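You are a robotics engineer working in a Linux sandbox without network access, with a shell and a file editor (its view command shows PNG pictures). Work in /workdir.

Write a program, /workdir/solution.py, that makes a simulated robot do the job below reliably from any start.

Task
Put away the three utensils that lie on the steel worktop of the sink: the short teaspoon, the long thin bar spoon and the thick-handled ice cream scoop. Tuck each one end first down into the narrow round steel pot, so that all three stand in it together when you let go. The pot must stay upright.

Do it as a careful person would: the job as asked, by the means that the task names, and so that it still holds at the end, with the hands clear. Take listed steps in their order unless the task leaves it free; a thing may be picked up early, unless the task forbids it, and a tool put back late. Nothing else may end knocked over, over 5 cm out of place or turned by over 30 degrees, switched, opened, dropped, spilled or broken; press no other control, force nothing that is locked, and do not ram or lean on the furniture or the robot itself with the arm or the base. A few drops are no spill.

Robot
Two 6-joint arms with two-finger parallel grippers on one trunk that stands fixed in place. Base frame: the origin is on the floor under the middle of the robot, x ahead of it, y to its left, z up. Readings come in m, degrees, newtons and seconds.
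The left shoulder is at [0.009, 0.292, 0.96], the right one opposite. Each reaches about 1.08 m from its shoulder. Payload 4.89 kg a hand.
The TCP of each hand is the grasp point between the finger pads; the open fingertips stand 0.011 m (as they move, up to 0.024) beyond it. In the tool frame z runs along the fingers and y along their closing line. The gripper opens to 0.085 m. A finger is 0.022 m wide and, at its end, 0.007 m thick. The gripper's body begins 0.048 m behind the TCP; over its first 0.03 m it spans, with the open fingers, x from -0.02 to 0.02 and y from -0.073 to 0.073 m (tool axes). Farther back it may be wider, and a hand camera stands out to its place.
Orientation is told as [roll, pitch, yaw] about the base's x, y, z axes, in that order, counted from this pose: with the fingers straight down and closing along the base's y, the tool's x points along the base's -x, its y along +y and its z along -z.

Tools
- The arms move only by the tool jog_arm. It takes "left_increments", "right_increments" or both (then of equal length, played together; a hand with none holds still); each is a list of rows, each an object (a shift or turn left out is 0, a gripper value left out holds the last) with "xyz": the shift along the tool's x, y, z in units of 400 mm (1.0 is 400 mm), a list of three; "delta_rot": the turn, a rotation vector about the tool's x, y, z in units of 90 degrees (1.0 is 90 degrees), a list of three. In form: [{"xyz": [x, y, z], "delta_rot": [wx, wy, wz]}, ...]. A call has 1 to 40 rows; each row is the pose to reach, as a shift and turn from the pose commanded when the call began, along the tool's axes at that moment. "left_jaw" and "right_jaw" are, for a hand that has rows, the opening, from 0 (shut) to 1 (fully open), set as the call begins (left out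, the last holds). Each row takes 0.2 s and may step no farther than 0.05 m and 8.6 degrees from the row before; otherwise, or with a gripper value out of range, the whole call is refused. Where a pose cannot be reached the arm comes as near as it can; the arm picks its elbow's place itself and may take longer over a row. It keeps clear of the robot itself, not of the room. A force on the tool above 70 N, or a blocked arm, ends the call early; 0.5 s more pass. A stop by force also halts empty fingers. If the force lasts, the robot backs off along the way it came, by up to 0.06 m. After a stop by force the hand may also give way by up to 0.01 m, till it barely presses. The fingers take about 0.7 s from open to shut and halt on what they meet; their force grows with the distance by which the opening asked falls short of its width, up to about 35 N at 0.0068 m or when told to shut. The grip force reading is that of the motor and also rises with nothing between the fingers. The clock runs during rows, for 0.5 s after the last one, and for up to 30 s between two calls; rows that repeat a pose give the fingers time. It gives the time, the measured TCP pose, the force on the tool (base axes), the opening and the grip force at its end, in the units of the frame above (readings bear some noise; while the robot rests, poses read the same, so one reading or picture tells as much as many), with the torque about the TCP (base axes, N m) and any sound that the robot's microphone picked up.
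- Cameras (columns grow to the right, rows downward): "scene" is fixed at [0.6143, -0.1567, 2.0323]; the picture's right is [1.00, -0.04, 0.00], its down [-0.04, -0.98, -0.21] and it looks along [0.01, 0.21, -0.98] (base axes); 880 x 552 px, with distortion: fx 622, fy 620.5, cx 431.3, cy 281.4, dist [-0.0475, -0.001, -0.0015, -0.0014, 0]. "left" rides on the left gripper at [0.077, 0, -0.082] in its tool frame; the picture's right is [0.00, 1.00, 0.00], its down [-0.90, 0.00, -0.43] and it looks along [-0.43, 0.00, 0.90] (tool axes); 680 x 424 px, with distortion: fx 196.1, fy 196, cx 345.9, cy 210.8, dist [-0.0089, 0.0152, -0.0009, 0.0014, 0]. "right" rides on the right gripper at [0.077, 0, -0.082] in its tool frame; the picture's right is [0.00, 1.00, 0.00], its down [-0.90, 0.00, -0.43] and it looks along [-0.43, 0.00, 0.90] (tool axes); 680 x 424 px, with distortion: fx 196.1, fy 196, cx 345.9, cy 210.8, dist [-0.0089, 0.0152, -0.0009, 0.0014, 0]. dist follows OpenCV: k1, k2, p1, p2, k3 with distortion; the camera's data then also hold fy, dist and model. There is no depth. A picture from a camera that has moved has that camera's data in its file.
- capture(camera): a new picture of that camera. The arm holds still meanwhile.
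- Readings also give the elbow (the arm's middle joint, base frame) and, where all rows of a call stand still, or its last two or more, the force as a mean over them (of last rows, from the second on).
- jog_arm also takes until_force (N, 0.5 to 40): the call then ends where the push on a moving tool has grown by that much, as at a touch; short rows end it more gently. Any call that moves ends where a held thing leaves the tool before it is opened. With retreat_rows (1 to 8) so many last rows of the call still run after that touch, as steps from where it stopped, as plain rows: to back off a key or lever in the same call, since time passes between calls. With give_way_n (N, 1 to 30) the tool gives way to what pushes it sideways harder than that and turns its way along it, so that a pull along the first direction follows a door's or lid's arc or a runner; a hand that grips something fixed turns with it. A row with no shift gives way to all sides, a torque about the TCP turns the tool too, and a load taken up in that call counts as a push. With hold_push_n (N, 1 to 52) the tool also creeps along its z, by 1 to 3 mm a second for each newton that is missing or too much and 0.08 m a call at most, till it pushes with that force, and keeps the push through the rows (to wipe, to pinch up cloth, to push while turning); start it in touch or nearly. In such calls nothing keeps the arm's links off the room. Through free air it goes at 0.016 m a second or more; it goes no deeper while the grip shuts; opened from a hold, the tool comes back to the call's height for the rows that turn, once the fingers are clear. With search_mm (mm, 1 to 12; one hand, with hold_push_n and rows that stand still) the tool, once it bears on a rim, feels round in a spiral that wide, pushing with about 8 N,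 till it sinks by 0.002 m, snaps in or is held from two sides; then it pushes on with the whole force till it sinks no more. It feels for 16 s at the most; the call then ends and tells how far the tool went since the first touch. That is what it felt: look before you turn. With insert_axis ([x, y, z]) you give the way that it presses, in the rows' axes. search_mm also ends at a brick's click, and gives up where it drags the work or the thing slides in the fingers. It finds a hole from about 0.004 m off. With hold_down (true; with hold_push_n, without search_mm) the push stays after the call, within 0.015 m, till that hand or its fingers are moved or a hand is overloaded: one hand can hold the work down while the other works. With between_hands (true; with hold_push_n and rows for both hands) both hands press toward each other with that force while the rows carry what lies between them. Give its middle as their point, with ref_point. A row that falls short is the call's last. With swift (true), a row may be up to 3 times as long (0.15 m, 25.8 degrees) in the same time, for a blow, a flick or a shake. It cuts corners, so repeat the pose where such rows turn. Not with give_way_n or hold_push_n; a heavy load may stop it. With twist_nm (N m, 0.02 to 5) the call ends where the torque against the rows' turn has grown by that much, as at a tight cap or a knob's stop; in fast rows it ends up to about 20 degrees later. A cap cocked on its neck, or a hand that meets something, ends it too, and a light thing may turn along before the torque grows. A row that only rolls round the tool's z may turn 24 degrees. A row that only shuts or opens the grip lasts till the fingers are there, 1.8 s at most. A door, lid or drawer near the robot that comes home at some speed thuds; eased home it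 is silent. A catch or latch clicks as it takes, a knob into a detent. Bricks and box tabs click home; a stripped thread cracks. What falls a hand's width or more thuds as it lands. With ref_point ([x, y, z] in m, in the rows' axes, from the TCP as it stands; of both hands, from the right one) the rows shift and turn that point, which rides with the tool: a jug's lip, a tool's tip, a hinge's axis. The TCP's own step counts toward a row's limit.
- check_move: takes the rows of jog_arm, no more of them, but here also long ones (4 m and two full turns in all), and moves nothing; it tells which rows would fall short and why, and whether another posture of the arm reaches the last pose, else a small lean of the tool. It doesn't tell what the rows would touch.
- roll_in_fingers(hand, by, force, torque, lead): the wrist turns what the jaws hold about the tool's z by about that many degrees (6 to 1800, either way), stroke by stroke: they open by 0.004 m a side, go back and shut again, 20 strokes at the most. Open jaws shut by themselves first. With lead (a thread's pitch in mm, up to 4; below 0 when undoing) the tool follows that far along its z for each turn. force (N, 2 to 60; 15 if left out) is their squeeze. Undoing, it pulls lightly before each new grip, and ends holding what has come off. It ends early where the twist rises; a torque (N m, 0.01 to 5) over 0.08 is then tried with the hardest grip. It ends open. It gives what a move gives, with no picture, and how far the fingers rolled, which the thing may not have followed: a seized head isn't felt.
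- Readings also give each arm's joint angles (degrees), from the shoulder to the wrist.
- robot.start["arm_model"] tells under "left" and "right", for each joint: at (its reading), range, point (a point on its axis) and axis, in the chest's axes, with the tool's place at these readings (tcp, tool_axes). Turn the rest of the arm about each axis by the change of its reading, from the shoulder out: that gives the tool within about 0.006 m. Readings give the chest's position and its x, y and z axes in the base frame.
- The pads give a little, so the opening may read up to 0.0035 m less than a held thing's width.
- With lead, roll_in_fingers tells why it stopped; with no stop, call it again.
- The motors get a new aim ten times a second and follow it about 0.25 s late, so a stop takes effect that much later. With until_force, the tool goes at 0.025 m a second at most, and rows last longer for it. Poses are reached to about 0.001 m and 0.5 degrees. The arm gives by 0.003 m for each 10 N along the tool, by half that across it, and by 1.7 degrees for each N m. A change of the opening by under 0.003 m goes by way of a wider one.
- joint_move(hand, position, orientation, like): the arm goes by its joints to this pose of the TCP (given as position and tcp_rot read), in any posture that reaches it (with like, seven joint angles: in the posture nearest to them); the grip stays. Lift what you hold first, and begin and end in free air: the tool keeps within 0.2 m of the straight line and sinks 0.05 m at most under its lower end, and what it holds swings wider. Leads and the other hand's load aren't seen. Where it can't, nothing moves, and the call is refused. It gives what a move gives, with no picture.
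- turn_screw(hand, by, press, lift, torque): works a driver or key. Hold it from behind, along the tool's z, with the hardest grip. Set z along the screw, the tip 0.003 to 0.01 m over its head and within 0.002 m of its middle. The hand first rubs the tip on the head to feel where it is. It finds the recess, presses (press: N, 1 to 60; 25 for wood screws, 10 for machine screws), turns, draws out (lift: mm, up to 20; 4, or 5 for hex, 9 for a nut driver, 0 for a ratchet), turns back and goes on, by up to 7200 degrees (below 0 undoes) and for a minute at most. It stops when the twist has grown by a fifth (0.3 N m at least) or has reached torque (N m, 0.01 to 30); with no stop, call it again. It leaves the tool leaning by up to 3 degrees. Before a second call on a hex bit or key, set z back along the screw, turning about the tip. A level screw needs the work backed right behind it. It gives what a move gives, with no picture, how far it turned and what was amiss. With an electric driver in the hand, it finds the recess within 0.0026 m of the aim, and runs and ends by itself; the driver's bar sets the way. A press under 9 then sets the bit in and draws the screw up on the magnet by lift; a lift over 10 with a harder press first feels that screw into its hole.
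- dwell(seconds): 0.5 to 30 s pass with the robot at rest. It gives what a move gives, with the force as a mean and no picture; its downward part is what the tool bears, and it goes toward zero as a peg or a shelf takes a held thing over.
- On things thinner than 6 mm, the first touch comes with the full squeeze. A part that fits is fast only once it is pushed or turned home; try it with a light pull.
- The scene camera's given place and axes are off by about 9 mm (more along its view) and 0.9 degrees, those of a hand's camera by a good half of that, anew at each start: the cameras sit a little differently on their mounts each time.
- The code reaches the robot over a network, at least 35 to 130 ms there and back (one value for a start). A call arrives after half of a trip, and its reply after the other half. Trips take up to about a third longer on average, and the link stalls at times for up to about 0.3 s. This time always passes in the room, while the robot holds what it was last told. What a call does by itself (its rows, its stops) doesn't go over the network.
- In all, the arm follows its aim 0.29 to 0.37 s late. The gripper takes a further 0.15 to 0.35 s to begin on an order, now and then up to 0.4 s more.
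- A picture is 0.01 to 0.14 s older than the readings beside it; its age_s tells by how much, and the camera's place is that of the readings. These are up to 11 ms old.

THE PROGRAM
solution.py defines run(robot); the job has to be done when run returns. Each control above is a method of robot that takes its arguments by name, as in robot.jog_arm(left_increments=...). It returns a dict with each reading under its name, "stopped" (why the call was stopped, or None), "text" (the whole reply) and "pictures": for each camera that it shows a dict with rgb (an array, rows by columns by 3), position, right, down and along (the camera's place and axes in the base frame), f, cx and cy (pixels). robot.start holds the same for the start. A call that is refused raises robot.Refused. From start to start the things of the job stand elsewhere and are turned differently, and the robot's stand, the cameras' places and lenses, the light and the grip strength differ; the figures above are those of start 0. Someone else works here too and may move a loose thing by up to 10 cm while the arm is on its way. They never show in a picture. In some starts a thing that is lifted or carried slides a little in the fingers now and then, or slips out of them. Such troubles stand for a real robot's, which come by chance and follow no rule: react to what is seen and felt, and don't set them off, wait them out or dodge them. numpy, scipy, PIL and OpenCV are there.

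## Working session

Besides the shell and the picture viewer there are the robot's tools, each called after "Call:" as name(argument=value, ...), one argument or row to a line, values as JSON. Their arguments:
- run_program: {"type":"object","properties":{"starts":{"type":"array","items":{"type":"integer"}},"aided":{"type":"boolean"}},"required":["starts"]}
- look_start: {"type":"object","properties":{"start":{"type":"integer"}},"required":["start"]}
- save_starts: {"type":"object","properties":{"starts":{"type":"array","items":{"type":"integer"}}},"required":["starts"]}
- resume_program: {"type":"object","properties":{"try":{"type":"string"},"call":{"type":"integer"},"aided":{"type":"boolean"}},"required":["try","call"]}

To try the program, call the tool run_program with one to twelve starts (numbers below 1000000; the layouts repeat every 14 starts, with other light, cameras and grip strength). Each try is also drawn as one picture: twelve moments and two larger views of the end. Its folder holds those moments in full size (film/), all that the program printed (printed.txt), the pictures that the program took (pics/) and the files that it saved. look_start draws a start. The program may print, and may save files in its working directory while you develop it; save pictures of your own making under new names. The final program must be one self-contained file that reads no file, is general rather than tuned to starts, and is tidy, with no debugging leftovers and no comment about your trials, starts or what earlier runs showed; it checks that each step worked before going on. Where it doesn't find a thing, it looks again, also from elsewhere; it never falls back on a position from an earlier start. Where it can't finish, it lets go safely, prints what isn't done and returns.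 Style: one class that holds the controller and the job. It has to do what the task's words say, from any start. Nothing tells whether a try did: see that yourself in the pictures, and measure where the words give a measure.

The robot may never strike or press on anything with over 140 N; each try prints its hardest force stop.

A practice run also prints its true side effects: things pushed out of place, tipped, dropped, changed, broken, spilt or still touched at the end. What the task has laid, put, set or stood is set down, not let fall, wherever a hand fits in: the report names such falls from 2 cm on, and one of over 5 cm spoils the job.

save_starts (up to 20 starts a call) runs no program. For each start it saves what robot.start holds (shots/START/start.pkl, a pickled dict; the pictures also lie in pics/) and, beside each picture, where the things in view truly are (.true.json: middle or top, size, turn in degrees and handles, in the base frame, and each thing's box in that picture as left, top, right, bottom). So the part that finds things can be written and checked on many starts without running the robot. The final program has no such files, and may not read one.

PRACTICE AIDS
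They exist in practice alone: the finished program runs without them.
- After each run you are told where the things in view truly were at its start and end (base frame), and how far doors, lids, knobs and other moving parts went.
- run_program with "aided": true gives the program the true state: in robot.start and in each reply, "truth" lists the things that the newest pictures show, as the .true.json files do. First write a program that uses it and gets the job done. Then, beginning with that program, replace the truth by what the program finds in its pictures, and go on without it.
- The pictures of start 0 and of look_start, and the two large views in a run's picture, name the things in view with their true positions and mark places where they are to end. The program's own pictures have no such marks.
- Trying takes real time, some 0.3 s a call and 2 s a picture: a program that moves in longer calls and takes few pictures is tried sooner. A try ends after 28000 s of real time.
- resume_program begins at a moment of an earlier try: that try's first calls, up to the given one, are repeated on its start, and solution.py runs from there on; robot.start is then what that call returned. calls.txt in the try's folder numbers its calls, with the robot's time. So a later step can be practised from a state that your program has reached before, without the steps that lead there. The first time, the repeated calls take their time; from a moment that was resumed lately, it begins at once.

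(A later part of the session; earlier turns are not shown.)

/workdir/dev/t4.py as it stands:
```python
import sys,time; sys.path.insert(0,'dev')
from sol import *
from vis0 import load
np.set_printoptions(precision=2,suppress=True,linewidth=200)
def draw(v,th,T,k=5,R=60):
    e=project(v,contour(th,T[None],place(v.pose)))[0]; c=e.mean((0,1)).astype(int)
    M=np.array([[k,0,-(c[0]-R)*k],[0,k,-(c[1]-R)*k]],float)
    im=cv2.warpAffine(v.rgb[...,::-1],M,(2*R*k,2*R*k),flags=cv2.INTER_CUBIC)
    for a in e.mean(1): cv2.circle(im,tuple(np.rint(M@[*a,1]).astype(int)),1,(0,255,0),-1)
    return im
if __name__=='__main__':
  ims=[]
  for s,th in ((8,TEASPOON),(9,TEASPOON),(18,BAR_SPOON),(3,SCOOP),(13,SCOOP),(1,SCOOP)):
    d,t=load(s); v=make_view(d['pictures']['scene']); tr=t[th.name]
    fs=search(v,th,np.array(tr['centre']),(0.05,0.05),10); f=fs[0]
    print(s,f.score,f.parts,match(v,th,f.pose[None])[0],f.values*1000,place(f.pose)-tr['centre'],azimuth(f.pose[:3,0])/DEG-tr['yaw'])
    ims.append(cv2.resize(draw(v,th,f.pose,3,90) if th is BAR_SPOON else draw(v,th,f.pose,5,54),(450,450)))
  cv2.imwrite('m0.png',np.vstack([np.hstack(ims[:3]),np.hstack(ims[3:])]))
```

View /workdir/m0.png

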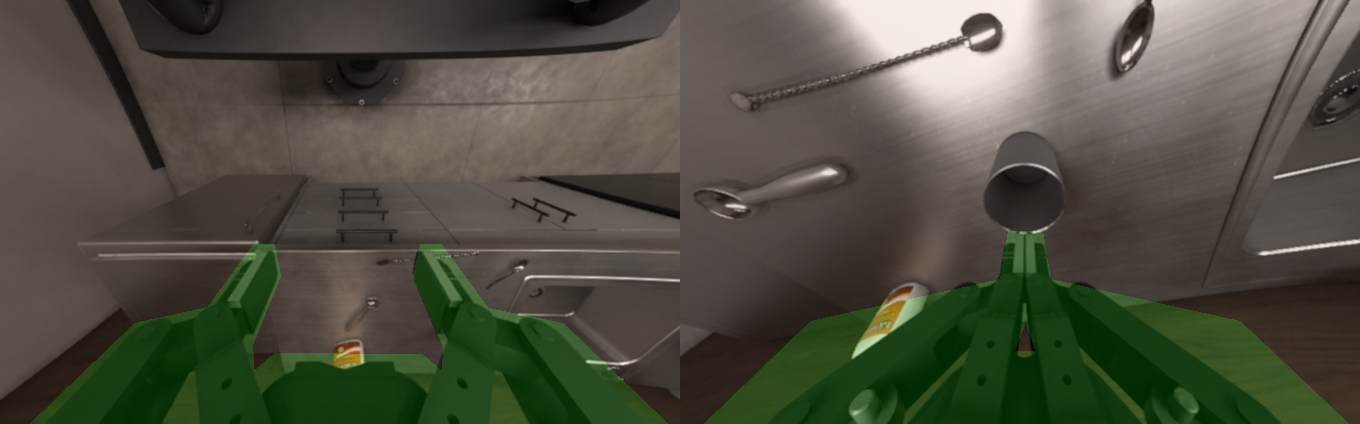

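```bash
cd /workdir/dev; ls -la; cat build.sh; cat p0_head.py p1_shapes.py
```

```text
total 128
drwxr-xr-x 2 agent agent  4096 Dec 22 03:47 .
drwxr-xr-x 7 agent agent  4096 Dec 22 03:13 ..
-rw-r--r-- 1 agent agent  2904 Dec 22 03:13 base.py
-rwxr-xr-x 1 agent agent    48 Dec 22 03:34 build.sh
-rw-r--r-- 1 agent agent  1238 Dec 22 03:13 e1.py
-rw-r--r-- 1 agent agent  2232 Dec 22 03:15 e2.py
-rw-r--r-- 1 agent agent  1440 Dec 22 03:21 e3.py
-rw-r--r-- 1 agent agent  2550 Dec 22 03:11 kin.py
-rw-r--r-- 1 agent agent  2119 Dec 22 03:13 kin_only.py
-rw-r--r-- 1 agent agent  2522 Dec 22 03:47 p0_head.py
-rw-r--r-- 1 agent agent  6025 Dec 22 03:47 p1_shapes.py
-rw-r--r-- 1 agent agent 11434 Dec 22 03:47 p2_vision.py
-rw-r--r-- 1 agent agent  7585 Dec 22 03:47 p3_arm.py
-rw-r--r-- 1 agent agent 27566 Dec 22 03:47 sol.py
-rw-r--r-- 1 agent agent   745 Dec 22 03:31 t1.py
-rw-r--r-- 1 agent agent   681 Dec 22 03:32 t2.py
-rw-r--r-- 1 agent agent   817 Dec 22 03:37 t3.py
-rw-r--r-- 1 agent agent  1070 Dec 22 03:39 t4.py
-rw-r--r-- 1 agent agent  1087 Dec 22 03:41 t5.py
-rw-r--r-- 1 agent agent  1975 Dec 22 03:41 t6.py
-rw-r--r-- 1 agent agent  1302 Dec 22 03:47 t7.py
-rw-r--r-- 1 agent agent  1307 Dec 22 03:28 vis0.py
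#!/bin/sh
cd /workdir/dev; cat p?_*.py > sol.py
"""Stands a teaspoon, an ice cream scoop and a bar spoon in a steel pot, handle first."""
import itertools
from types import SimpleNamespace as Record

import cv2
import numpy as np
from scipy.ndimage import maximum_filter
from scipy.spatial.distance import cdist
from scipy.spatial.transform import Rotation

EX, EY, EZ = np.eye(3)
DEG = np.pi / 180
FINGERS_DOWN = np.diag([-1.0, 1.0, -1.0])
HANDS = ("left", "right")
FULL_GAP = 0.085

WORKTOP = 0.91
BACK_WALL = 1.19
TAP_ZONE = (np.array([1.12, 0.74, 0.0]), 0.2, 1.3)  # an upright cylinder that the arms stay out of
POT_RADIUS, POT_BORE, POT_HEIGHT, POT_FLOOR = 0.036, 0.034, 0.1, 0.004


# ---------------------------------------------------------------- geometry
# A pose is a 4 x 4 matrix; the functions here also take stacks of them.

def unit(v):
    return v / np.maximum(np.linalg.norm(v, axis=-1, keepdims=True), 1e-9)


def dot(u, v):
    return (u * v).sum(-1)


def heading(angle):
    angle = np.asarray(angle, float)
    return np.stack([np.cos(angle), np.sin(angle), 0 * angle], -1)


def azimuth(v):
    return np.arctan2(v[..., 1], v[..., 0])


def pose(position=(0, 0, 0), axes=np.eye(3)):
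    position, axes = np.asarray(position, float), np.asarray(axes, float)
    T = np.zeros(np.broadcast_shapes(position.shape[:-1], axes.shape[:-2]) + (4, 4))
    T[..., :3, :3], T[..., :3, 3], T[..., 3, 3] = axes, position, 1
    return T


def turned(vector, about=(0, 0, 0)):
    """The turn by a rotation vector about a point."""
    vector, about = np.asarray(vector, float), np.asarray(about, float)
    R = Rotation.from_rotvec(vector.reshape(-1, 3)).as_matrix().reshape(vector.shape + (3,))
    return pose(about - (R @ about[..., None])[..., 0], R)


def axes_from(x, z):
    """Axes with this x, and z as near to the given one as can be."""
    x, z = np.broadcast_arrays(unit(x), z)
    y = unit(np.cross(z, x))
    return np.stack([x, y, np.cross(x, y)], -1)


def place(T):
    return T[..., :3, 3]


def carry(T, points):
    """Points (n, 3) of the frame T in the frame that T is given in."""
    return points @ np.swapaxes(T[..., :3, :3], -1, -2) + T[..., None, :3, 3]


def flat_distance(p, q):
    return np.linalg.norm((p - q)[..., :2], axis=-1)


def lying(x, y, yaw):
    """The pose of a thing that rests on the worktop."""
    x, y, yaw = np.broadcast_arrays(x, y, yaw)
    return pose(np.stack([x, y, 0 * x + WORKTOP], -1), axes_from(heading(yaw), EZ))


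def grid(*values):
    return np.array(list(itertools.product(*values)), float)


# ---------------------------------------------------------------- shapes
# A utensil's frame: origin under its middle as it lies, x toward the bowl, z up. An outline is a
# set of short strokes; each end of one is (x, y, z, ahead, aside), the last two being offsets at
# right angles to the line of sight, which give the contour of a round part from any side.

def strokes(corners, step):
    corners = np.array(corners, float)
    flat = corners[:, :3] + np.pad(corners[:, 3:], ((0, 0), (0, 1)))
    run = np.r_[0, np.cumsum(np.linalg.norm(np.diff(flat, axis=0), axis=1))]
    marks = np.linspace(0, run[-1], max(1, round(run[-1] / step)) + 1)
    points = np.stack([np.interp(marks, run, column) for column in corners.T], -1)
    return np.stack([points[:-1], points[1:]], 1)


def mirrored(half):
    return np.concatenate([half, half[:, ::-1] * [1, -1, 1, 1, -1]])


def flat_part(profile_mm, step=0.003):
    """From rows of (x, half width, height)."""
    return mirrored(strokes(np.pad(np.array(profile_mm) / 1000, ((0, 0), (0, 2))), step))


def round_part(profile_mm, height_mm):
    """From rows of (x, radius), beginning with a domed end."""
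    x, radius = profile_mm[0]
    dome = [(x, 0, height_mm, -radius * np.cos(t), radius * np.sin(t)) for t in np.linspace(0, 1.3, 5)]
    side = [(x, 0, height_mm, 0, radius) for x, radius in profile_mm]
    return mirrored(strokes(np.array(dome + side) / 1000, 0.003))


def circle(x_mm, radius_mm, height_mm):
    angles = np.linspace(np.pi, 0, 25)
    return flat_part([(x_mm + radius_mm * np.cos(t), radius_mm * np.sin(t), height_mm) for t in angles])


def widened(outline, by):
    run = unit(np.diff(outline[..., :2] + outline[..., 3:], axis=1))
    return outline + by * np.pad(run[..., ::-1] * [-1, 1], ((0, 0), (0, 0), (3, 0)))


def shape(name, parts, weights=(1,), halo=(0.006, 0.009, 0.012, 0.015)):
    """An outline in parts that are judged one by one, with a halo where no such edges should run."""
    thing = Record(name=name, outline=np.concatenate(parts), weights=np.array(weights) / sum(weights),
                   part=np.concatenate([[i] * len(part) for i, part in enumerate(parts)]))
    thing.halo = Record(outline=np.concatenate([widened(thing.outline, by) for by in halo]),
                        weights=thing.weights, part=np.tile(thing.part, len(halo)))
    return thing


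def utensil(thing, balls_mm, **handling):
    """Adds balls (x, height, radius) that fill the thing, and its spine: a frame at the handle's end."""
    balls = np.array(balls_mm) / 1000
    x = np.linspace(balls[0, 0], balls[-1, 0], round((balls[-1, 0] - balls[0, 0]) / 0.007) + 1)
    thing.balls = np.stack([x, 0 * x, np.interp(x, balls[:, 0], balls[:, 1])], -1)
    thing.radii = np.interp(x, balls[:, 0], balls[:, 2])
    along = unit(thing.balls[14] - thing.balls[0])
    thing.spine = pose(thing.balls[0] - thing.radii[0] * along, axes_from(along, EZ))
    vars(thing).update(handling)
    return thing


# Handling. grips: (x, height, width) of the places to hold it by on its way into the pot; other_grips:
# further ones that do for shifting it; tilts: how far the hand may lean toward the handle's end, the
# best first; play: what the fingers open beyond the width.
TEASPOON = utensil(
    shape("teaspoon",
          [flat_part([(23, 3.5, 12), (26, 7.5, 12), (31, 11, 12), (38, 13.6, 12), (45, 14.3, 12),
                      (53, 13.3, 12.3), (60, 10.6, 12.6), (66, 6.5, 13), (69, 3, 13), (70, 0, 13)]),
           flat_part([(-70, 0, 2), (-69, 2.8, 2), (-66, 4.3, 2), (-59, 4.5, 2), (-40, 4.1, 4), (-20, 3.1, 7),
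                      (0, 2.1, 11), (15, 1.7, 13), (21, 2.2, 13)])], (1, 1)),
    [(-66, 2, 4), (-20, 6, 3), (18, 12, 3), (32, 9, 10), (45, 9, 13), (62, 11, 8)],
    grips=[(0.046, 0.011, 0.0285)], other_grips=[], tilts=(20, 28, 12), play=0.018)
SCOOP = utensil(
    shape("ice cream scoop",
          [circle(71, 23.7, 25),
           round_part([(-83, 12), (-65, 12.9), (-45, 13.2), (-25, 12.8), (-5, 10.8), (10, 9.4), (25, 9),
                       (45, 9)], 13)], (1, 1), halo=(0.012, 0.015, 0.018, 0.021)),
    [(-83, 13, 12), (-40, 13, 13), (15, 13, 9), (42, 13, 9), (71, 16, 25), (79, 18, 18)],
    grips=[(0.026, 0.013, 0.0185)], other_grips=[(0.0, 0.013, 0.022), (-0.03, 0.013, 0.026)],
    tilts=(18, 24, 10), play=0.02)
BAR_SPOON = utensil(
    shape("bar spoon",
          [flat_part([(105, 8, 5), (112, 10.8, 5), (122, 12, 5), (131, 10.5, 5), (139, 6.3, 5), (145, 0, 5)]),
           flat_part([(-120, 2.2, 3.5), (103, 2.2, 3.5)], 0.005),
           flat_part([(-145, 0, 3.5), (-144, 4, 3.5), (-141, 6.7, 3.5), (-136, 7.5, 3.5), (-129, 6, 3.5),
                      (-122, 2.5, 3.5)])], (1.5, 2, 0.7)),
    [(-138, 3.5, 7), (-120, 3.5, 2.5), (100, 3.5, 2.5), (112, 4, 10), (124, 4, 12), (139, 4, 6)],
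    grips=[(0.055, 0.0035, 0.004), (0.03, 0.0035, 0.004)],
    other_grips=[(0.0, 0.0035, 0.004), (-0.05, 0.0035, 0.004), (0.085, 0.0035, 0.004)], tilts=(0,), play=0.018)
UTENSILS = (TEASPOON, SCOOP, BAR_SPOON)
POT = shape("pot", [circle(0, 35.3, 100)], halo=(-0.017, -0.014, -0.011, -0.008, -0.005, 0.005, 0.008))


def pad_outline():
    """The edges of the two open finger pads that a hand's camera sees, in the tool frame."""
    near, far, inner, outer, tip, bevel, root = 0.0115, -0.0115, 0.0426, 0.0477, 0.011, 0.006, -0.026
    edges = [((near, inner, bevel), (near, inner, root)), ((near, outer, bevel), (near, outer, root)),
             ((far, inner, bevel), (far, inner, root)), ((0.6 * near, inner, tip), (0.6 * far, inner, tip)),
             ((near, inner, root), (far, inner, root)), ((near, inner, root), (near, outer, root))]
    return mirrored(np.concatenate([strokes(np.pad(edge, ((0, 0), (0, 2))), 0.0015) for edge in edges]))


PADS = shape("finger pads", [pad_outline()])


def standing(thing, foot, along, facing):
    """The pose of a utensil with its handle's end at foot and its upper side turned toward facing."""
    return pose(foot, axes_from(along, facing)) @ np.linalg.inv(thing.spine)
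```

```bash
cd /workdir/dev; cat p2_vision.py
```

```text
# ---------------------------------------------------------------- vision
# Polished steel has no colour or brightness of its own, so things are found by the directions
# of the edges along their outlines.

def edge_field(rgb, blur):
    """Per pixel the edge's doubled angle as a vector, long on a crisp edge of any contrast."""
    light = cv2.GaussianBlur(np.log(rgb.astype(np.float32).mean(-1) + 20), (0, 0), blur)
    gx, gy = (cv2.Scharr(light, -1, dx, 1 - dx, scale=1 / 32) for dx in (1, 0))
    energy = gx * gx + gy * gy
    scale = 0.5 * energy + 0.7 * cv2.GaussianBlur(energy, (0, 0), 2.5 * blur) + (0.014 / blur) ** 2
    return np.dstack([gx * gx - gy * gy, 2 * gx * gy]) / scale[..., None]


def make_view(picture):
    axes = np.stack([picture[k] for k in ("right", "down", "along")], -1)
    rgb = np.asarray(picture["rgb"], np.uint8)
    edges = edge_field(rgb, 0.8)
    return Record(pose=pose(picture["position"], Rotation.from_matrix(axes).as_matrix()), rgb=rgb,
                  focal=np.array([picture["f"], picture.get("fy", picture["f"])]),
                  centre=np.array([picture["cx"], picture["cy"]]), dist=picture.get("dist", np.zeros(5)),
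                  clear=np.ones(rgb.shape[:2], np.float32), edges=edges, soft_edges=cv2.GaussianBlur(edges, (0, 0), 1.5))


def project(view, points):
    d = (points - place(view.pose)) @ view.pose[:3, :3]
    x, y = (np.clip(d[..., i] / np.maximum(d[..., 2], 1e-3), -2, 2) for i in (0, 1))
    k1, k2, p1, p2, k3 = view.dist
    r2 = x * x + y * y
    k = 1 + r2 * (k1 + r2 * (k2 + r2 * k3))
    return view.centre + view.focal * np.stack([x * k + 2 * p1 * x * y + p2 * (r2 + 2 * x * x),
                                                y * k + p1 * (r2 + 2 * y * y) + 2 * p2 * x * y], -1)


def sample(image, pixels):
    """Values at pixels (rows, columns, 2); 0 outside the picture."""
    return cv2.remap(image, pixels.astype(np.float32), None, cv2.INTER_LINEAR)


def contour(thing, T, eye):
    """The outline's strokes (poses, strokes, 2, 3) of a thing at the poses T, as seen from eye."""
    ends = thing.outline.reshape(-1, 5)
    points = carry(T, ends[:, :3])
    if ends[:, 3:].any():
        sight = unit(points - eye)
        aside = unit(np.cross(T[:, None, :3, 0], sight))
        points = points + ends[:, 3:4] * np.cross(sight, aside) + ends[:, 4:5] * aside
    return points.reshape(len(T), -1, 2, 3)


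def doubled(run):
    """What edge_field shows on an edge that runs this way."""
    x, y = np.moveaxis(unit(run), -1, 0)
    return np.stack([y * y - x * x, -2 * x * y], -1)


def match(view, thing, T, edges=None, hidden=None):
    """How well each part's outline shows at each of the poses T, and how much of it is in view."""
    points = contour(thing, T, place(view.pose))
    ends = project(view, points)
    middle = ends.mean(2)
    clear = sample(view.clear, middle)
    if hidden:
        clear = clear * ~hidden(points[:, :, 0])
    found = dot(sample(view.edges if edges is None else edges, middle), doubled(ends[:, :, 1] - ends[:, :, 0]))
    share = np.eye(len(thing.weights))[thing.part]
    share /= share.sum(0)
    return (np.maximum(found, -0.3) * clear) @ share, clear @ share


def joint_merit(thing, parts):
    """A mean over the parts that is low where any one of them is missing."""
    return np.exp(np.log(np.maximum(parts, 0.03)) @ thing.weights)


def climb(merit, start, spread, rounds=5, draws=150):
    """Seeks the best parameters near start by drawing ever closer around the best so far."""
    rng = np.random.default_rng(0)
    best = mean = np.array(start, float)
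    root = np.diag(np.array(spread, float))
    for _ in range(rounds):
        tries = np.vstack([best, mean, mean + rng.standard_normal((draws, len(best))) @ root])
        elite = tries[np.argsort(-merit(tries))[:draws // 10]]
        best, mean = elite[0], elite.mean(0)
        root = np.linalg.cholesky(np.atleast_2d(np.cov(elite.T)) + 0.15 * root.T @ root).T
    return best


def fit(view, thing, poses_of, start, spread, prior=None, hidden=None):
    """Fits the parameters of a pose to the picture, first to blurred edges and then to sharp ones."""
    def merit(edges):
        def of(tries):
            value = match(view, thing, poses_of(tries), edges, hidden)[0] @ thing.weights
            return value if prior is None else value - 0.004 * ((tries / prior) ** 2).sum(1)
        return of

    best = climb(merit(view.soft_edges), start, spread, 4)
    best = climb(merit(view.edges), best, np.array(spread) / 3, 5, 100)
    T = poses_of(best[None])
    found, seen = (v[0] for v in match(view, thing, T, hidden=hidden))
    clutter, around = (v[0] for v in match(view, thing.halo, T, hidden=hidden))
    parts = found / np.maximum(seen, 0.3) - np.maximum(clutter, 0) / np.maximum(around, 0.3)
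    return Record(values=best, pose=T[0], seen=seen, parts=parts,
                  score=joint_merit(thing, parts * np.minimum(1, seen + 0.4)))


def top_view(view, centre, reach, height, step):
    """The pixels of a square of the level plane at this height, and the places that they show."""
    x, y = np.meshgrid(*(centre[i] + np.arange(-reach[i], reach[i], step) for i in (0, 1)))
    places = np.dstack([x, y, np.full_like(x, height)])
    return project(view, places), places


def fit_lying(view, thing, T, spread):
    """Fits a thing at rest on the worktop near the pose T. Its height takes up the camera's error."""
    def poses_of(v):
        return pose(v[:, 3:] * EZ) @ lying(*(v[:, :3] + [*place(T)[:2], azimuth(T[:3, 0])]).T)

    slack = 0.012 * np.linalg.norm(place(view.pose) - place(T))
    found = fit(view, thing, poses_of, np.zeros(4), [spread, spread, spread * 7, slack], [1, 1, 9, slack])
    if thing is POT:
        found.pose[:3, :3] = np.eye(3)
    return found


def search(view, thing, centre, reach, count=6):
    """The best fits of a thing at rest on the worktop within reach (x, y) of centre, best first.

    Its bowl (the pot's rim) is sought all over a top view; the handle is then tried all round each find.
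    """
    step, half = 0.002, 20
    bowl = Record(outline=thing.outline[thing.part == 0])
    middle = bowl.outline[..., :3].mean((0, 1))
    height = WORKTOP + middle[2]
    pixels, places = top_view(view, centre, np.add(reach, half * step + middle[0]), height, step / 2)
    clear = cv2.erode(sample(view.clear, pixels), np.ones((5, 5)))
    field = edge_field(sample(view.rgb, pixels), 1.1) * clear[..., None]
    field = cv2.GaussianBlur(field, (0, 0), 1.3)[::2, ::2]
    places = places[::2, ::2][half:-half, half:-half]
    answers = []
    for yaw in np.arange(0, 360, 360 if thing is POT or thing is SCOOP else 20) * DEG:
        ends = (bowl.outline[..., :3] - middle) @ turned(yaw * EZ)[:2, :3].T
        cell = np.rint(ends.mean(1) / step).astype(int) + half
        stencil = np.zeros((2 * half + 1, 2 * half + 1, 2), np.float32)
        np.add.at(stencil, (cell[:, 1], cell[:, 0]), doubled(ends[:, 1] - ends[:, 0]))
        answers.append(cv2.matchTemplate(field, stencil, cv2.TM_CCORR))
    straight = np.linalg.norm(cv2.GaussianBlur(field, (0, 0), 7), axis=-1)[half:-half, half:-half]
    answer = np.max(answers, 0) / len(bowl.outline) - 0.8 * straight
    peaks = np.argwhere(answer == maximum_filter(answer, 4))
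    yaws = np.arange(0, 360, 360 if thing is POT else 1.5) * DEG
    guesses = []
    for i, j in peaks[np.argsort(-answer[tuple(peaks.T)])[:6 * count]]:
        T = lying(*places[i, j, :2], yaws) @ pose(-middle[0] * EX)
        merit = joint_merit(thing, match(view, thing, T, view.soft_edges)[0])
        if np.all(np.abs(place(T[merit.argmax()]) - centre)[:2] < reach):
            guesses.append((merit.max(), T[merit.argmax()]))
    guesses.sort(key=lambda guess: -guess[0])
    return sorted((fit_lying(view, thing, T, 0.002) for _, T in guesses[:count]), key=lambda f: -f.score)


def fit_standing(view, thing, pot, guess=None):
    """The best fit of a utensil that stands in the pot (at the place pot), near guess if one is given."""
    eye, rim = place(view.pose), WORKTOP + POT_HEIGHT
    foot_radius, rim_radius = POT_BORE - thing.radii[0], POT_BORE - min(thing.radii[15], 0.009)

    def poses_of(v):
        lean, skew, roll, foot_in, rim_in, raised = v.T[:, :, None]
        foot = pot - (foot_radius - np.abs(foot_in)) * heading((lean + skew)[:, 0]) + (POT_FLOOR + raised) * EZ
        along = pot + (rim_radius - np.abs(rim_in)) * heading(lean[:, 0]) + POT_HEIGHT * EZ - foot
        return standing(thing, foot, along, heading((lean + roll)[:, 0]))

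    def hidden(points):
        through = eye + (points - eye) * (rim - eye[2]) / np.minimum(points[..., 2:] - eye[2], -1e-3)
        return (points[..., 2] < rim) & (flat_distance(through, pot) > POT_BORE - 0.002)

    if guess is None:
        tries = grid(np.arange(0, 360, 6) * DEG, np.arange(-60, 61, 20) * DEG, np.arange(0, 360, 30) * DEG,
                     [0], [0, 0.008], [0])
        found, seen = match(view, thing, poses_of(tries), view.soft_edges, hidden)
        merit = joint_merit(thing, found / np.maximum(seen, 0.4))
        starts = []
        for _ in range(4):
            starts.append(tries[merit.argmax()])
            merit[np.cos(tries[:, 0] - starts[-1][0]) > np.cos(15 * DEG)] = 0
    else:
        starts = [guess]
    spread, prior = [0.06, 0.15, 0.25, 0.003, 0.003, 0.003], np.array([99, 1, 99, 0.01, 0.01, 0.004])
    return max((fit(view, thing, poses_of, start, spread, prior, hidden) for start in starts), key=lambda f: f.score)


def orange_votes(view, places):
    """For places on the worktop, how well a spray bottle there would account for the orange in view."""
    hue, saturation, value = np.moveaxis(cv2.cvtColor(view.rgb, cv2.COLOR_RGB2HSV), -1, 0)
    orange = cv2.morphologyEx(((hue < 22) & (saturation > 165) & (value > 110)).astype(np.uint8),
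                              cv2.MORPH_OPEN, np.ones((2, 2)))
    away = cv2.distanceTransform(1 - orange, cv2.DIST_L2, 3)
    votes = 0
    for height in (0.06, 0.22):
        points = places + height * EZ
        pixels = project(view, points)
        depth = (points - place(view.pose)) @ view.pose[:3, 2]
        miss = sample(np.minimum(away, 500), pixels) * depth / view.focal[0]
        votes = votes + np.exp(-(miss / 0.04) ** 2) * (sample(np.ones_like(away), pixels) > 0.99) * (depth > 0.05)
    return votes


def cover(view, centres, radii):
    """Marks what these balls hide."""
    depths = (centres - place(view.pose)) @ view.pose[:3, 2]
    for pixel, depth, radius in zip(project(view, centres), depths, np.broadcast_to(radii, len(centres))):
        if depth > 0.03:
            cv2.circle(view.clear, tuple(np.rint(pixel).astype(int).tolist()), int(radius * view.focal[0] / depth) + 2, 0, -1)


def cover_fingers(view, tool, gap):
    """Marks what a hand hides from its own camera."""
    tip, half = fingertips(gap), gap / 2
    pad = grid((-0.012, 0.012), (half - 0.001, half + 0.011), (tip + 0.001, tip - 0.04))
    linkage = np.vstack([pad[1::2], [(0.012, 0.075, -0.035), (0.02, 0.075, -0.075), (0.02, 0.012, -0.075)]])
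    palm = grid((-0.04, 0.04), (-0.04, 0.04), (-0.08,)).tolist() + grid((-0.02, 0.02), (-0.02, 0.02), (-0.05,)).tolist()
    for corners in (pad, pad * [1, -1, 1], linkage, linkage * [1, -1, 1], np.array(palm)):
        cv2.fillConvexPoly(view.clear, cv2.convexHull(np.rint(project(view, carry(tool, corners))).astype(np.int32)), 0)
```

```bash
cd /workdir/dev; cat p3_arm.py; cat base.py; cat t6.py; cat vis0.py
```

```text
# ---------------------------------------------------------------- arm and room
# Joints are in radians: swing, shoulder, elbow, wrist tilt, wrist swivel, wrist roll.

def read_arm(start, hand):
    model = start["arm_model"][hand]
    points = np.array(model["point"]) + start["chest position"]
    across, along = np.array(model["axis"][1]), np.array(model["axis"][6])
    limits = np.delete(model["range"], 2, 0) + [5.0, -5.0]
    limits[2, 0], limits[4] = 15, (25, 155)  # well away from a stretched elbow and a flat wrist
    return Record(side=1 if hand == "left" else -1, base=points[0], limits=limits * DEG,
                  offsets=(points[[1, 3, 5]] - points[0]) @ across,
                  upper=np.linalg.norm(np.cross(points[3] - points[1], across)),
                  fore=np.linalg.norm(np.cross(points[4] - points[3], across)),
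                  wrist=np.linalg.norm(np.cross(points[6] - points[5], along)),
                  tool=abs((np.add(model["tcp"], start["chest position"]) - points[5]) @ along))


def joints_for(arm, T):
    """The joints, elbow up, that give these tool poses, and whether they are within easy reach."""
    x, z = T[..., :3, 0], T[..., :3, 2]
    hub = place(T) - arm.tool * z - arm.base
    swing = azimuth(hub) - np.arcsin(np.clip(arm.offsets[2] / np.hypot(hub[..., 0], hub[..., 1]), -1, 1))
    out = heading(swing)
    across = np.cross(EZ, out)
    link = unit(np.cross(z, across))
    wrist = hub - arm.wrist * link
    ahead, up = dot(wrist, out), wrist[..., 2]
    elbow = np.arccos(np.clip((ahead ** 2 + up ** 2 - arm.upper ** 2 - arm.fore ** 2)
                              / (2 * arm.upper * arm.fore), -1, 1))
    shoulder = np.arctan2(ahead, up) - np.arctan2(arm.fore * np.sin(elbow), arm.upper + arm.fore * np.cos(elbow))
    q = np.stack([-arm.side * swing, shoulder, elbow, shoulder + elbow + np.arctan2(link[..., 2], dot(link, out)),
                  np.arccos(np.clip(-arm.side * dot(z, across), -1, 1)),
                  arm.side * np.arctan2(dot(np.cross(link, x), z), -dot(link, x))], -1)
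    return q, np.all((q > arm.limits[:, 0]) & (q < arm.limits[:, 1]), -1)


def posture(arm, q):
    """The tool poses at these joints, with the centres and radii of balls that cover the arm."""
    swing, shoulder, elbow, tilt, swivel, roll = (q[..., i, None] for i in range(6))
    out = heading(-arm.side * swing[..., 0])
    across = np.cross(EZ, out)
    bend = arm.base + arm.upper * (np.sin(shoulder) * out + np.cos(shoulder) * EZ)
    wrist = bend + arm.fore * (np.sin(shoulder + elbow) * out + np.cos(shoulder + elbow) * EZ)
    link = np.cos(tilt - shoulder - elbow) * out + np.sin(tilt - shoulder - elbow) * EZ
    z = np.sin(swivel) * np.cross(across, link) - arm.side * np.cos(swivel) * across
    x = arm.side * np.sin(roll) * np.cross(z, link) - np.cos(roll) * link
    knuckle = wrist + arm.offsets[2] * across
    hub = knuckle + arm.wrist * link
    balls = [(arm.base + t * (bend - arm.base) + arm.offsets[0] * across, 0.07) for t in (0.5, 0.75, 1)]
    balls += [(bend + t * (wrist - bend) + arm.offsets[1] * across, 0.055) for t in np.linspace(0, 1, 7)]
    balls += [(point, 0.05) for point in ((wrist + knuckle) / 2, knuckle - 0.025 * link, (knuckle + hub) / 2,
                                          hub - 0.025 * z, hub + 0.03 * z)]
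    return (pose(hub + arm.tool * z, axes_from(x, z)), np.stack([ball[0] for ball in balls], -2),
            np.array([ball[1] for ball in balls]))


def fingertips(gap):
    """How far the fingertips stand beyond the TCP; they swing on links as they close."""
    return np.sqrt(0.057 ** 2 - (gap / 2 - 0.0055) ** 2) - 0.0328


def hand_balls(gap):
    """Balls (x, y, z, radius) in the tool frame that cover the finger pads, and the rest of the hand."""
    tip, half = fingertips(gap), gap / 2
    pads = [(x, side * (half + 0.005), tip - back, 0.006)
            for x in (-0.006, 0.006) for side in (-1, 1) for back in (0.006, 0.017, 0.028)]
    body = [(0, side * y, z, radius) for side in (-1, 1)
            for y, z, radius in ((half + 0.008, tip - 0.048, 0.018), (0.033 + 0.4 * half, -0.045, 0.02),
                                 (0.052, -0.07, 0.022))]
    body += [(0, 0, -0.08, 0.036), (0, 0, -0.12, 0.043), (0, 0, -0.165, 0.043),
             (0.082, 0, -0.092, 0.032), (0.055, 0, -0.12, 0.026)]
    return np.array(pads), np.array(body)


def distances(points, room):
    """From each point to the nearest obstacle other than the worktop."""
    def past(side, above):
        return np.where((side > 0) & (above > 0), np.hypot(side, above), np.maximum(side, above))

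    nearest = BACK_WALL - points[..., 0]
    for centre, radius, top in room.posts:
        nearest = np.minimum(nearest, past(flat_distance(points, centre) - radius, points[..., 2] - top))
    if room.pot is not None:
        wall = np.abs(flat_distance(points, room.pot) - (POT_RADIUS + POT_BORE) / 2) - (POT_RADIUS - POT_BORE) / 2
        nearest = np.minimum(nearest, past(wall, points[..., 2] - WORKTOP - POT_HEIGHT))
    flat = points.reshape(-1, 3).astype(np.float32)
    for centres, radii in room.balls:
        middle = centres.mean(0)
        near = np.linalg.norm(flat - middle, axis=1) < (np.linalg.norm(centres - middle, axis=1) + radii).max() + 0.12
        gaps = np.full(len(flat), np.inf)
        gaps[near] = (cdist(flat[near], centres) - radii).min(1)
        nearest = np.minimum(nearest, gaps.reshape(nearest.shape))
    return nearest


def clearance(points, radii, room, worktop=True):
    """The least free space around balls (..., n, 3)."""
    free = distances(points, room)
    return ((np.minimum(free, points[..., 2] - WORKTOP) if worktop else free) - radii).min(-1)


def grasp_on(thing, grip, tilt, roll, flipped=False):
    """The tool's pose in a lying utensil's frame, the lowest corner of its fingers just off the worktop.

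    The hand's camera is on the side of the handle's end, unless flipped.
    """
    x, height, width = grip
    axes = (turned(roll * DEG * EX) @ turned(tilt * DEG * EY))[:3, :3] @ FINGERS_DOWN
    if flipped:
        axes = axes * [-1, -1, 1]
    back = (fingertips(width) - (height - 0.0006 - corner_drop(axes, width)) / -axes[2, 2])
    return pose(np.array([x, 0, height]) - back * axes[:, 2], axes)


def corner_drop(axes, gap):
    """How far the fingertips' lowest corner lies under the point midway between them."""
    return 0.009 * abs(axes[2, 0]) + (gap / 2 + 0.005) * abs(axes[2, 1])


def resample(path, lengths):
    """Points along a path, a unit of lengths apart at most, and closer near its two ends."""
    total = lengths[-1]
    count = int(np.ceil(total + min(total, 2.0)))
    pace = np.minimum(1, np.minimum(np.arange(1, count + 1), np.arange(count, 0, -1)) / 3)
    marks = np.cumsum(pace) / pace.sum() * total
    return np.stack([np.interp(marks, lengths, column) for column in path.T], -1)


def stride(T, step):
    """The running length of a series of poses, in steps of this many metres or the like in degrees."""
    shift = np.linalg.norm(np.diff(place(T), axis=0), axis=-1) / step
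    turn = Rotation.from_matrix(np.swapaxes(T[:-1, :3, :3], 1, 2) @ T[1:, :3, :3]).magnitude() / DEG
    return np.r_[0, np.cumsum(np.maximum(shift, turn / min(7.5, 200 * step + 1)) + 1e-6)]


def between(T0, T1, shares):
    """Poses on the straight way from T0 to T1."""
    turn = Rotation.from_matrix(T0[:3, :3].T @ T1[:3, :3]).as_rotvec()
    shares = np.asarray(shares, float)[:, None]
    return pose(place(T0) + shares * (place(T1) - place(T0)), T0[:3, :3] @ turned(shares * turn)[:, :3, :3])


import pickle, time
class Dev:
    def __init__(s,robot):
        s.robot=robot; s.now=robot.start; s.start=robot.start
        if 'arm_model' not in s.start: s.start=pickle.load(open('/workdir/shots/0/start.pkl','rb'))
        s.g={h:arm_geometry(s.start,h) for h in ('left','right')}
        s.truth={}
        s.note(robot.start); s.n=0
    def note(s,r):
        if r.get('truth'):
            t=r['truth']; t=t['things'] if isinstance(t,dict) else t
            for th in t: s.truth[th['name']]=th
        if 'left_position' in r: s.now=r
        return r
    def pose(s,h):
        return np.array(s.now[h+'_position']),Rot.from_euler('xyz',s.now[h+'_tcp_rot'],degrees=True).as_matrix()@R_DOWN
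    def follow(s,h,poses,jaw=None,**kw):
        for i in range(0,len(poses),40):
            p0,R0=s.pose(h)
            rows=[dict(xyz=(R0.T@(p-p0)/0.4).tolist(),delta_rot=(Rot.from_matrix(R0.T@R).as_rotvec()/(np.pi/2)).tolist()) for p,R in poses[i:i+40]]
            a={h+'_increments':rows}
            if jaw is not None: a[h+'_jaw']=jaw/0.085
            r=s.note(s.robot.jog_arm(**a,**kw))
            if r['stopped']: print('STOP',r['stopped']); break
        return r
    def line(s,h,p,R=None,step=0.04,ang=7,**kw):
        p0,R0=s.pose(h); R=R0 if R is None else R
        rv=Rot.from_matrix(R0.T@R).as_rotvec()
        n=int(max(1,np.ceil(np.linalg.norm(p-p0)/step),np.ceil(np.degrees(np.linalg.norm(rv))/ang)))
        return s.follow(h,[(p0+(p-p0)*t,R0@Rot.from_rotvec(rv*t).as_matrix()) for t in np.arange(1,n+1)/n],**kw)
    def swing(s,h,p,R,**kw):
        p0,R0=s.pose(h); q0=np.array(s.now[h+'_joint angles']); q1,sl=ik(s.g[h],p,R)
        print('swing',h,np.round(q1),round(sl,3))
        ts=np.linspace(0,1,101); P=[fk(s.start,h,q0+(q1-q0)*t) for t in ts]
        P=[(p0+(p-p0)*t,Rr) for t,(pp,Rr) in zip(ts,P)]
        d=np.cumsum([0]+[max(np.linalg.norm(b[0]-a[0])/0.035,Rot.from_matrix(a[1].T@b[1]).magnitude()/np.radians(6)) for a,b in zip(P,P[1:])])
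        n=max(1,int(np.ceil(d[-1]))); idx=[int(round(np.interp(d[-1]*k/n,d,np.arange(101)))) for k in range(1,n+1)]
        return s.follow(h,[P[i] for i in idx[:-1]]+[(p,R)],**kw)
    def jaw(s,h,gap,n=1):
        return s.note(s.robot.jog_arm(**{h+'_increments':[{}]*n,h+'_jaw':gap/0.085}))
    def shot(s,cam,tag):
        r=s.note(s.robot.capture(camera=cam))
        pickle.dump(dict(pic=r['pictures'][cam],truth=dict(s.truth),read={k:v for k,v in s.now.items() if k not in('pictures','truth','arm_model')}),open(f'{s.n:02d}_{tag}_{cam}.pkl','wb')); s.n+=1
        return r
    def show(s,h,tag):
        r=s.now; print(tag,'t',r['time'],r[h+'_position'],r[h+'_tcp_rot'],'F',r[h+'_force'],'T',r[h+'_wrist_torque'],'gap',r[h+'_finger_gap'],r[h+'_grasp_force'])
def frame(z,x):
    z=unit(z); x=unit(x-(x@z)*z); return np.stack([x,np.cross(z,x),z],1)
def grasp_frame(a,phi):
    return frame(-np.cos(phi)*EZ+np.sin(phi)*a,a)
import sys,time; sys.path.insert(0,'dev')
from sol import *
from vis0 import load
from t4 import draw
from scipy.optimize import minimize
np.set_printoptions(precision=2,suppress=True,linewidth=200)
al=unit(np.array([-0.4302,0,0.9027])); NOM=pose([0.0771,0,-0.0815],axes_from(EY,al))
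poses=lambda x:np.linalg.inv(NOM@pose(x[:,:3])@turned(x[:,3:]))
def pads(p):
    w,outer,root,ch,cx=p/1000; near,far,inner,tip=w,-w,0.0426,0.011
    edges=[((near,inner,tip-ch),(near,inner,root),22),((near,outer,tip-ch),(near,outer,root),22),((far,inner,tip-ch),(far,inner,root),22),
      ((near-cx,inner,tip),(far+cx,inner,tip),12),((near,inner,root),(far,inner,root),12),((near,inner,tip-ch),(near,outer,tip-ch),4),((near,inner,root),(near,outer,root),4)]
    return Record(outline=mirrored(np.concatenate([strokes(np.pad(e[:2],((0,0),(0,2))),np.linalg.norm(np.subtract(e[0],e[1]))/e[2]) for e in edges])),weights=np.ones(1),part=np.zeros(196,int),halo=PADS.halo)
views=[];X=[]
for s in range(20):
  d,t=load(s)
  for h in HANDS:
    v=make_view(d['pictures'][h]); v.pose=np.eye(4); views.append(v)
    g=grid(*[np.arange(-.012,.0121,.002)]*2,np.arange(-.021,.022,.003),[0],[0],[0])
    X.append(g[match(v,PADS,poses(g),v.soft_edges)[0][:,0].argmax()])
p=np.array([11,49,-26.5,2,1.]); 
for it in range(8):
    P=pads(p)
    X=[fit(v,P,poses,x,[.0007]*3+[.003]*3,prior=np.array([.004,.004,.007]+[.008]*3)).values for v,x in zip(views,X)]
    X=np.array(X)
    f=lambda q:-np.mean([match(v,pads(q[:5]),poses((x+np.r_[q[5:]/1000,0,0,0])[None]))[0][0,0] for v,x in zip(views[::2],X[::2])])
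    r=minimize(f,np.r_[p,0,0,0],method='Nelder-Mead',options=dict(maxfev=250,initial_simplex=np.r_[p,0,0,0]+np.vstack([np.zeros(8),np.eye(8)*0.5])))
    p=r.x[:5]; X[:,:3]+=r.x[5:]/1000; print(p,r.fun,X.mean(0)*[1000,1000,1000,57,57,57],X.std(0)*[1000,1000,1000,57,57,57],flush=True)
ims=[draw(views[i],pads(p),poses(X[i][None])[0],3,115)[200:500] for i in (2,11)]
cv2.imwrite('m0.png',np.hstack(ims))
import numpy as np, cv2, pickle, json
def project(c,P):
    d=np.asarray(P)-c['position']
    z=np.maximum(d@c['along'],1e-3); x=d@c['right']/z; y=d@c['down']/z
    k1,k2,p1,p2,k3=c['dist']; r2=x*x+y*y; k=1+r2*(k1+r2*(k2+r2*k3))
    return np.stack([c['cx']+c['f']*(x*k+2*p1*x*y+p2*(r2+2*x*x)),c['cy']+c['fy']*(y*k+p1*(r2+2*y*y)+2*p2*x*y)],-1)
def crop(c,centre,yaw,L,W,res,z):
    a=np.array([np.cos(yaw),np.sin(yaw),0]); n=np.array([-a[1],a[0],0])
    s,t=np.meshgrid(np.arange(-L,L,res),-np.arange(-W,W,res))
    P=np.array([centre[0],centre[1],z])+s[...,None]*a+t[...,None]*n
    uv=project(c,P).astype(np.float32)
    return cv2.remap(c['rgb'],uv[...,0],uv[...,1],cv2.INTER_CUBIC)[...,::-1]
def load(s):
    d=pickle.load(open(f'/workdir/shots/{s}/start.pkl','rb'))
    t={th['name']:th for th in json.load(open(f'/workdir/shots/{s}/pics/000_scene.true.json'))['things']}
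    return d,t
if __name__=='__main__':
    rows=[]
    for s in (0,1,2,3,4,6,7,8,9,10,13,15,17,19):
        d,t=load(s); c=d['pictures']['scene']
        rows.append(np.hstack([crop(c,t[n]['centre'],np.radians(t[n]['yaw']),L,0.05 if False else 0.045,0.001*1,z)[:90] for n,L,z in (('teaspoon',.11,.917),('bar spoon',.18,.914),('ice cream scoop',.13,.925),('steel spoon pot',.08,1.01))]))
    cv2.imwrite('m0.png',np.vstack(rows))
```

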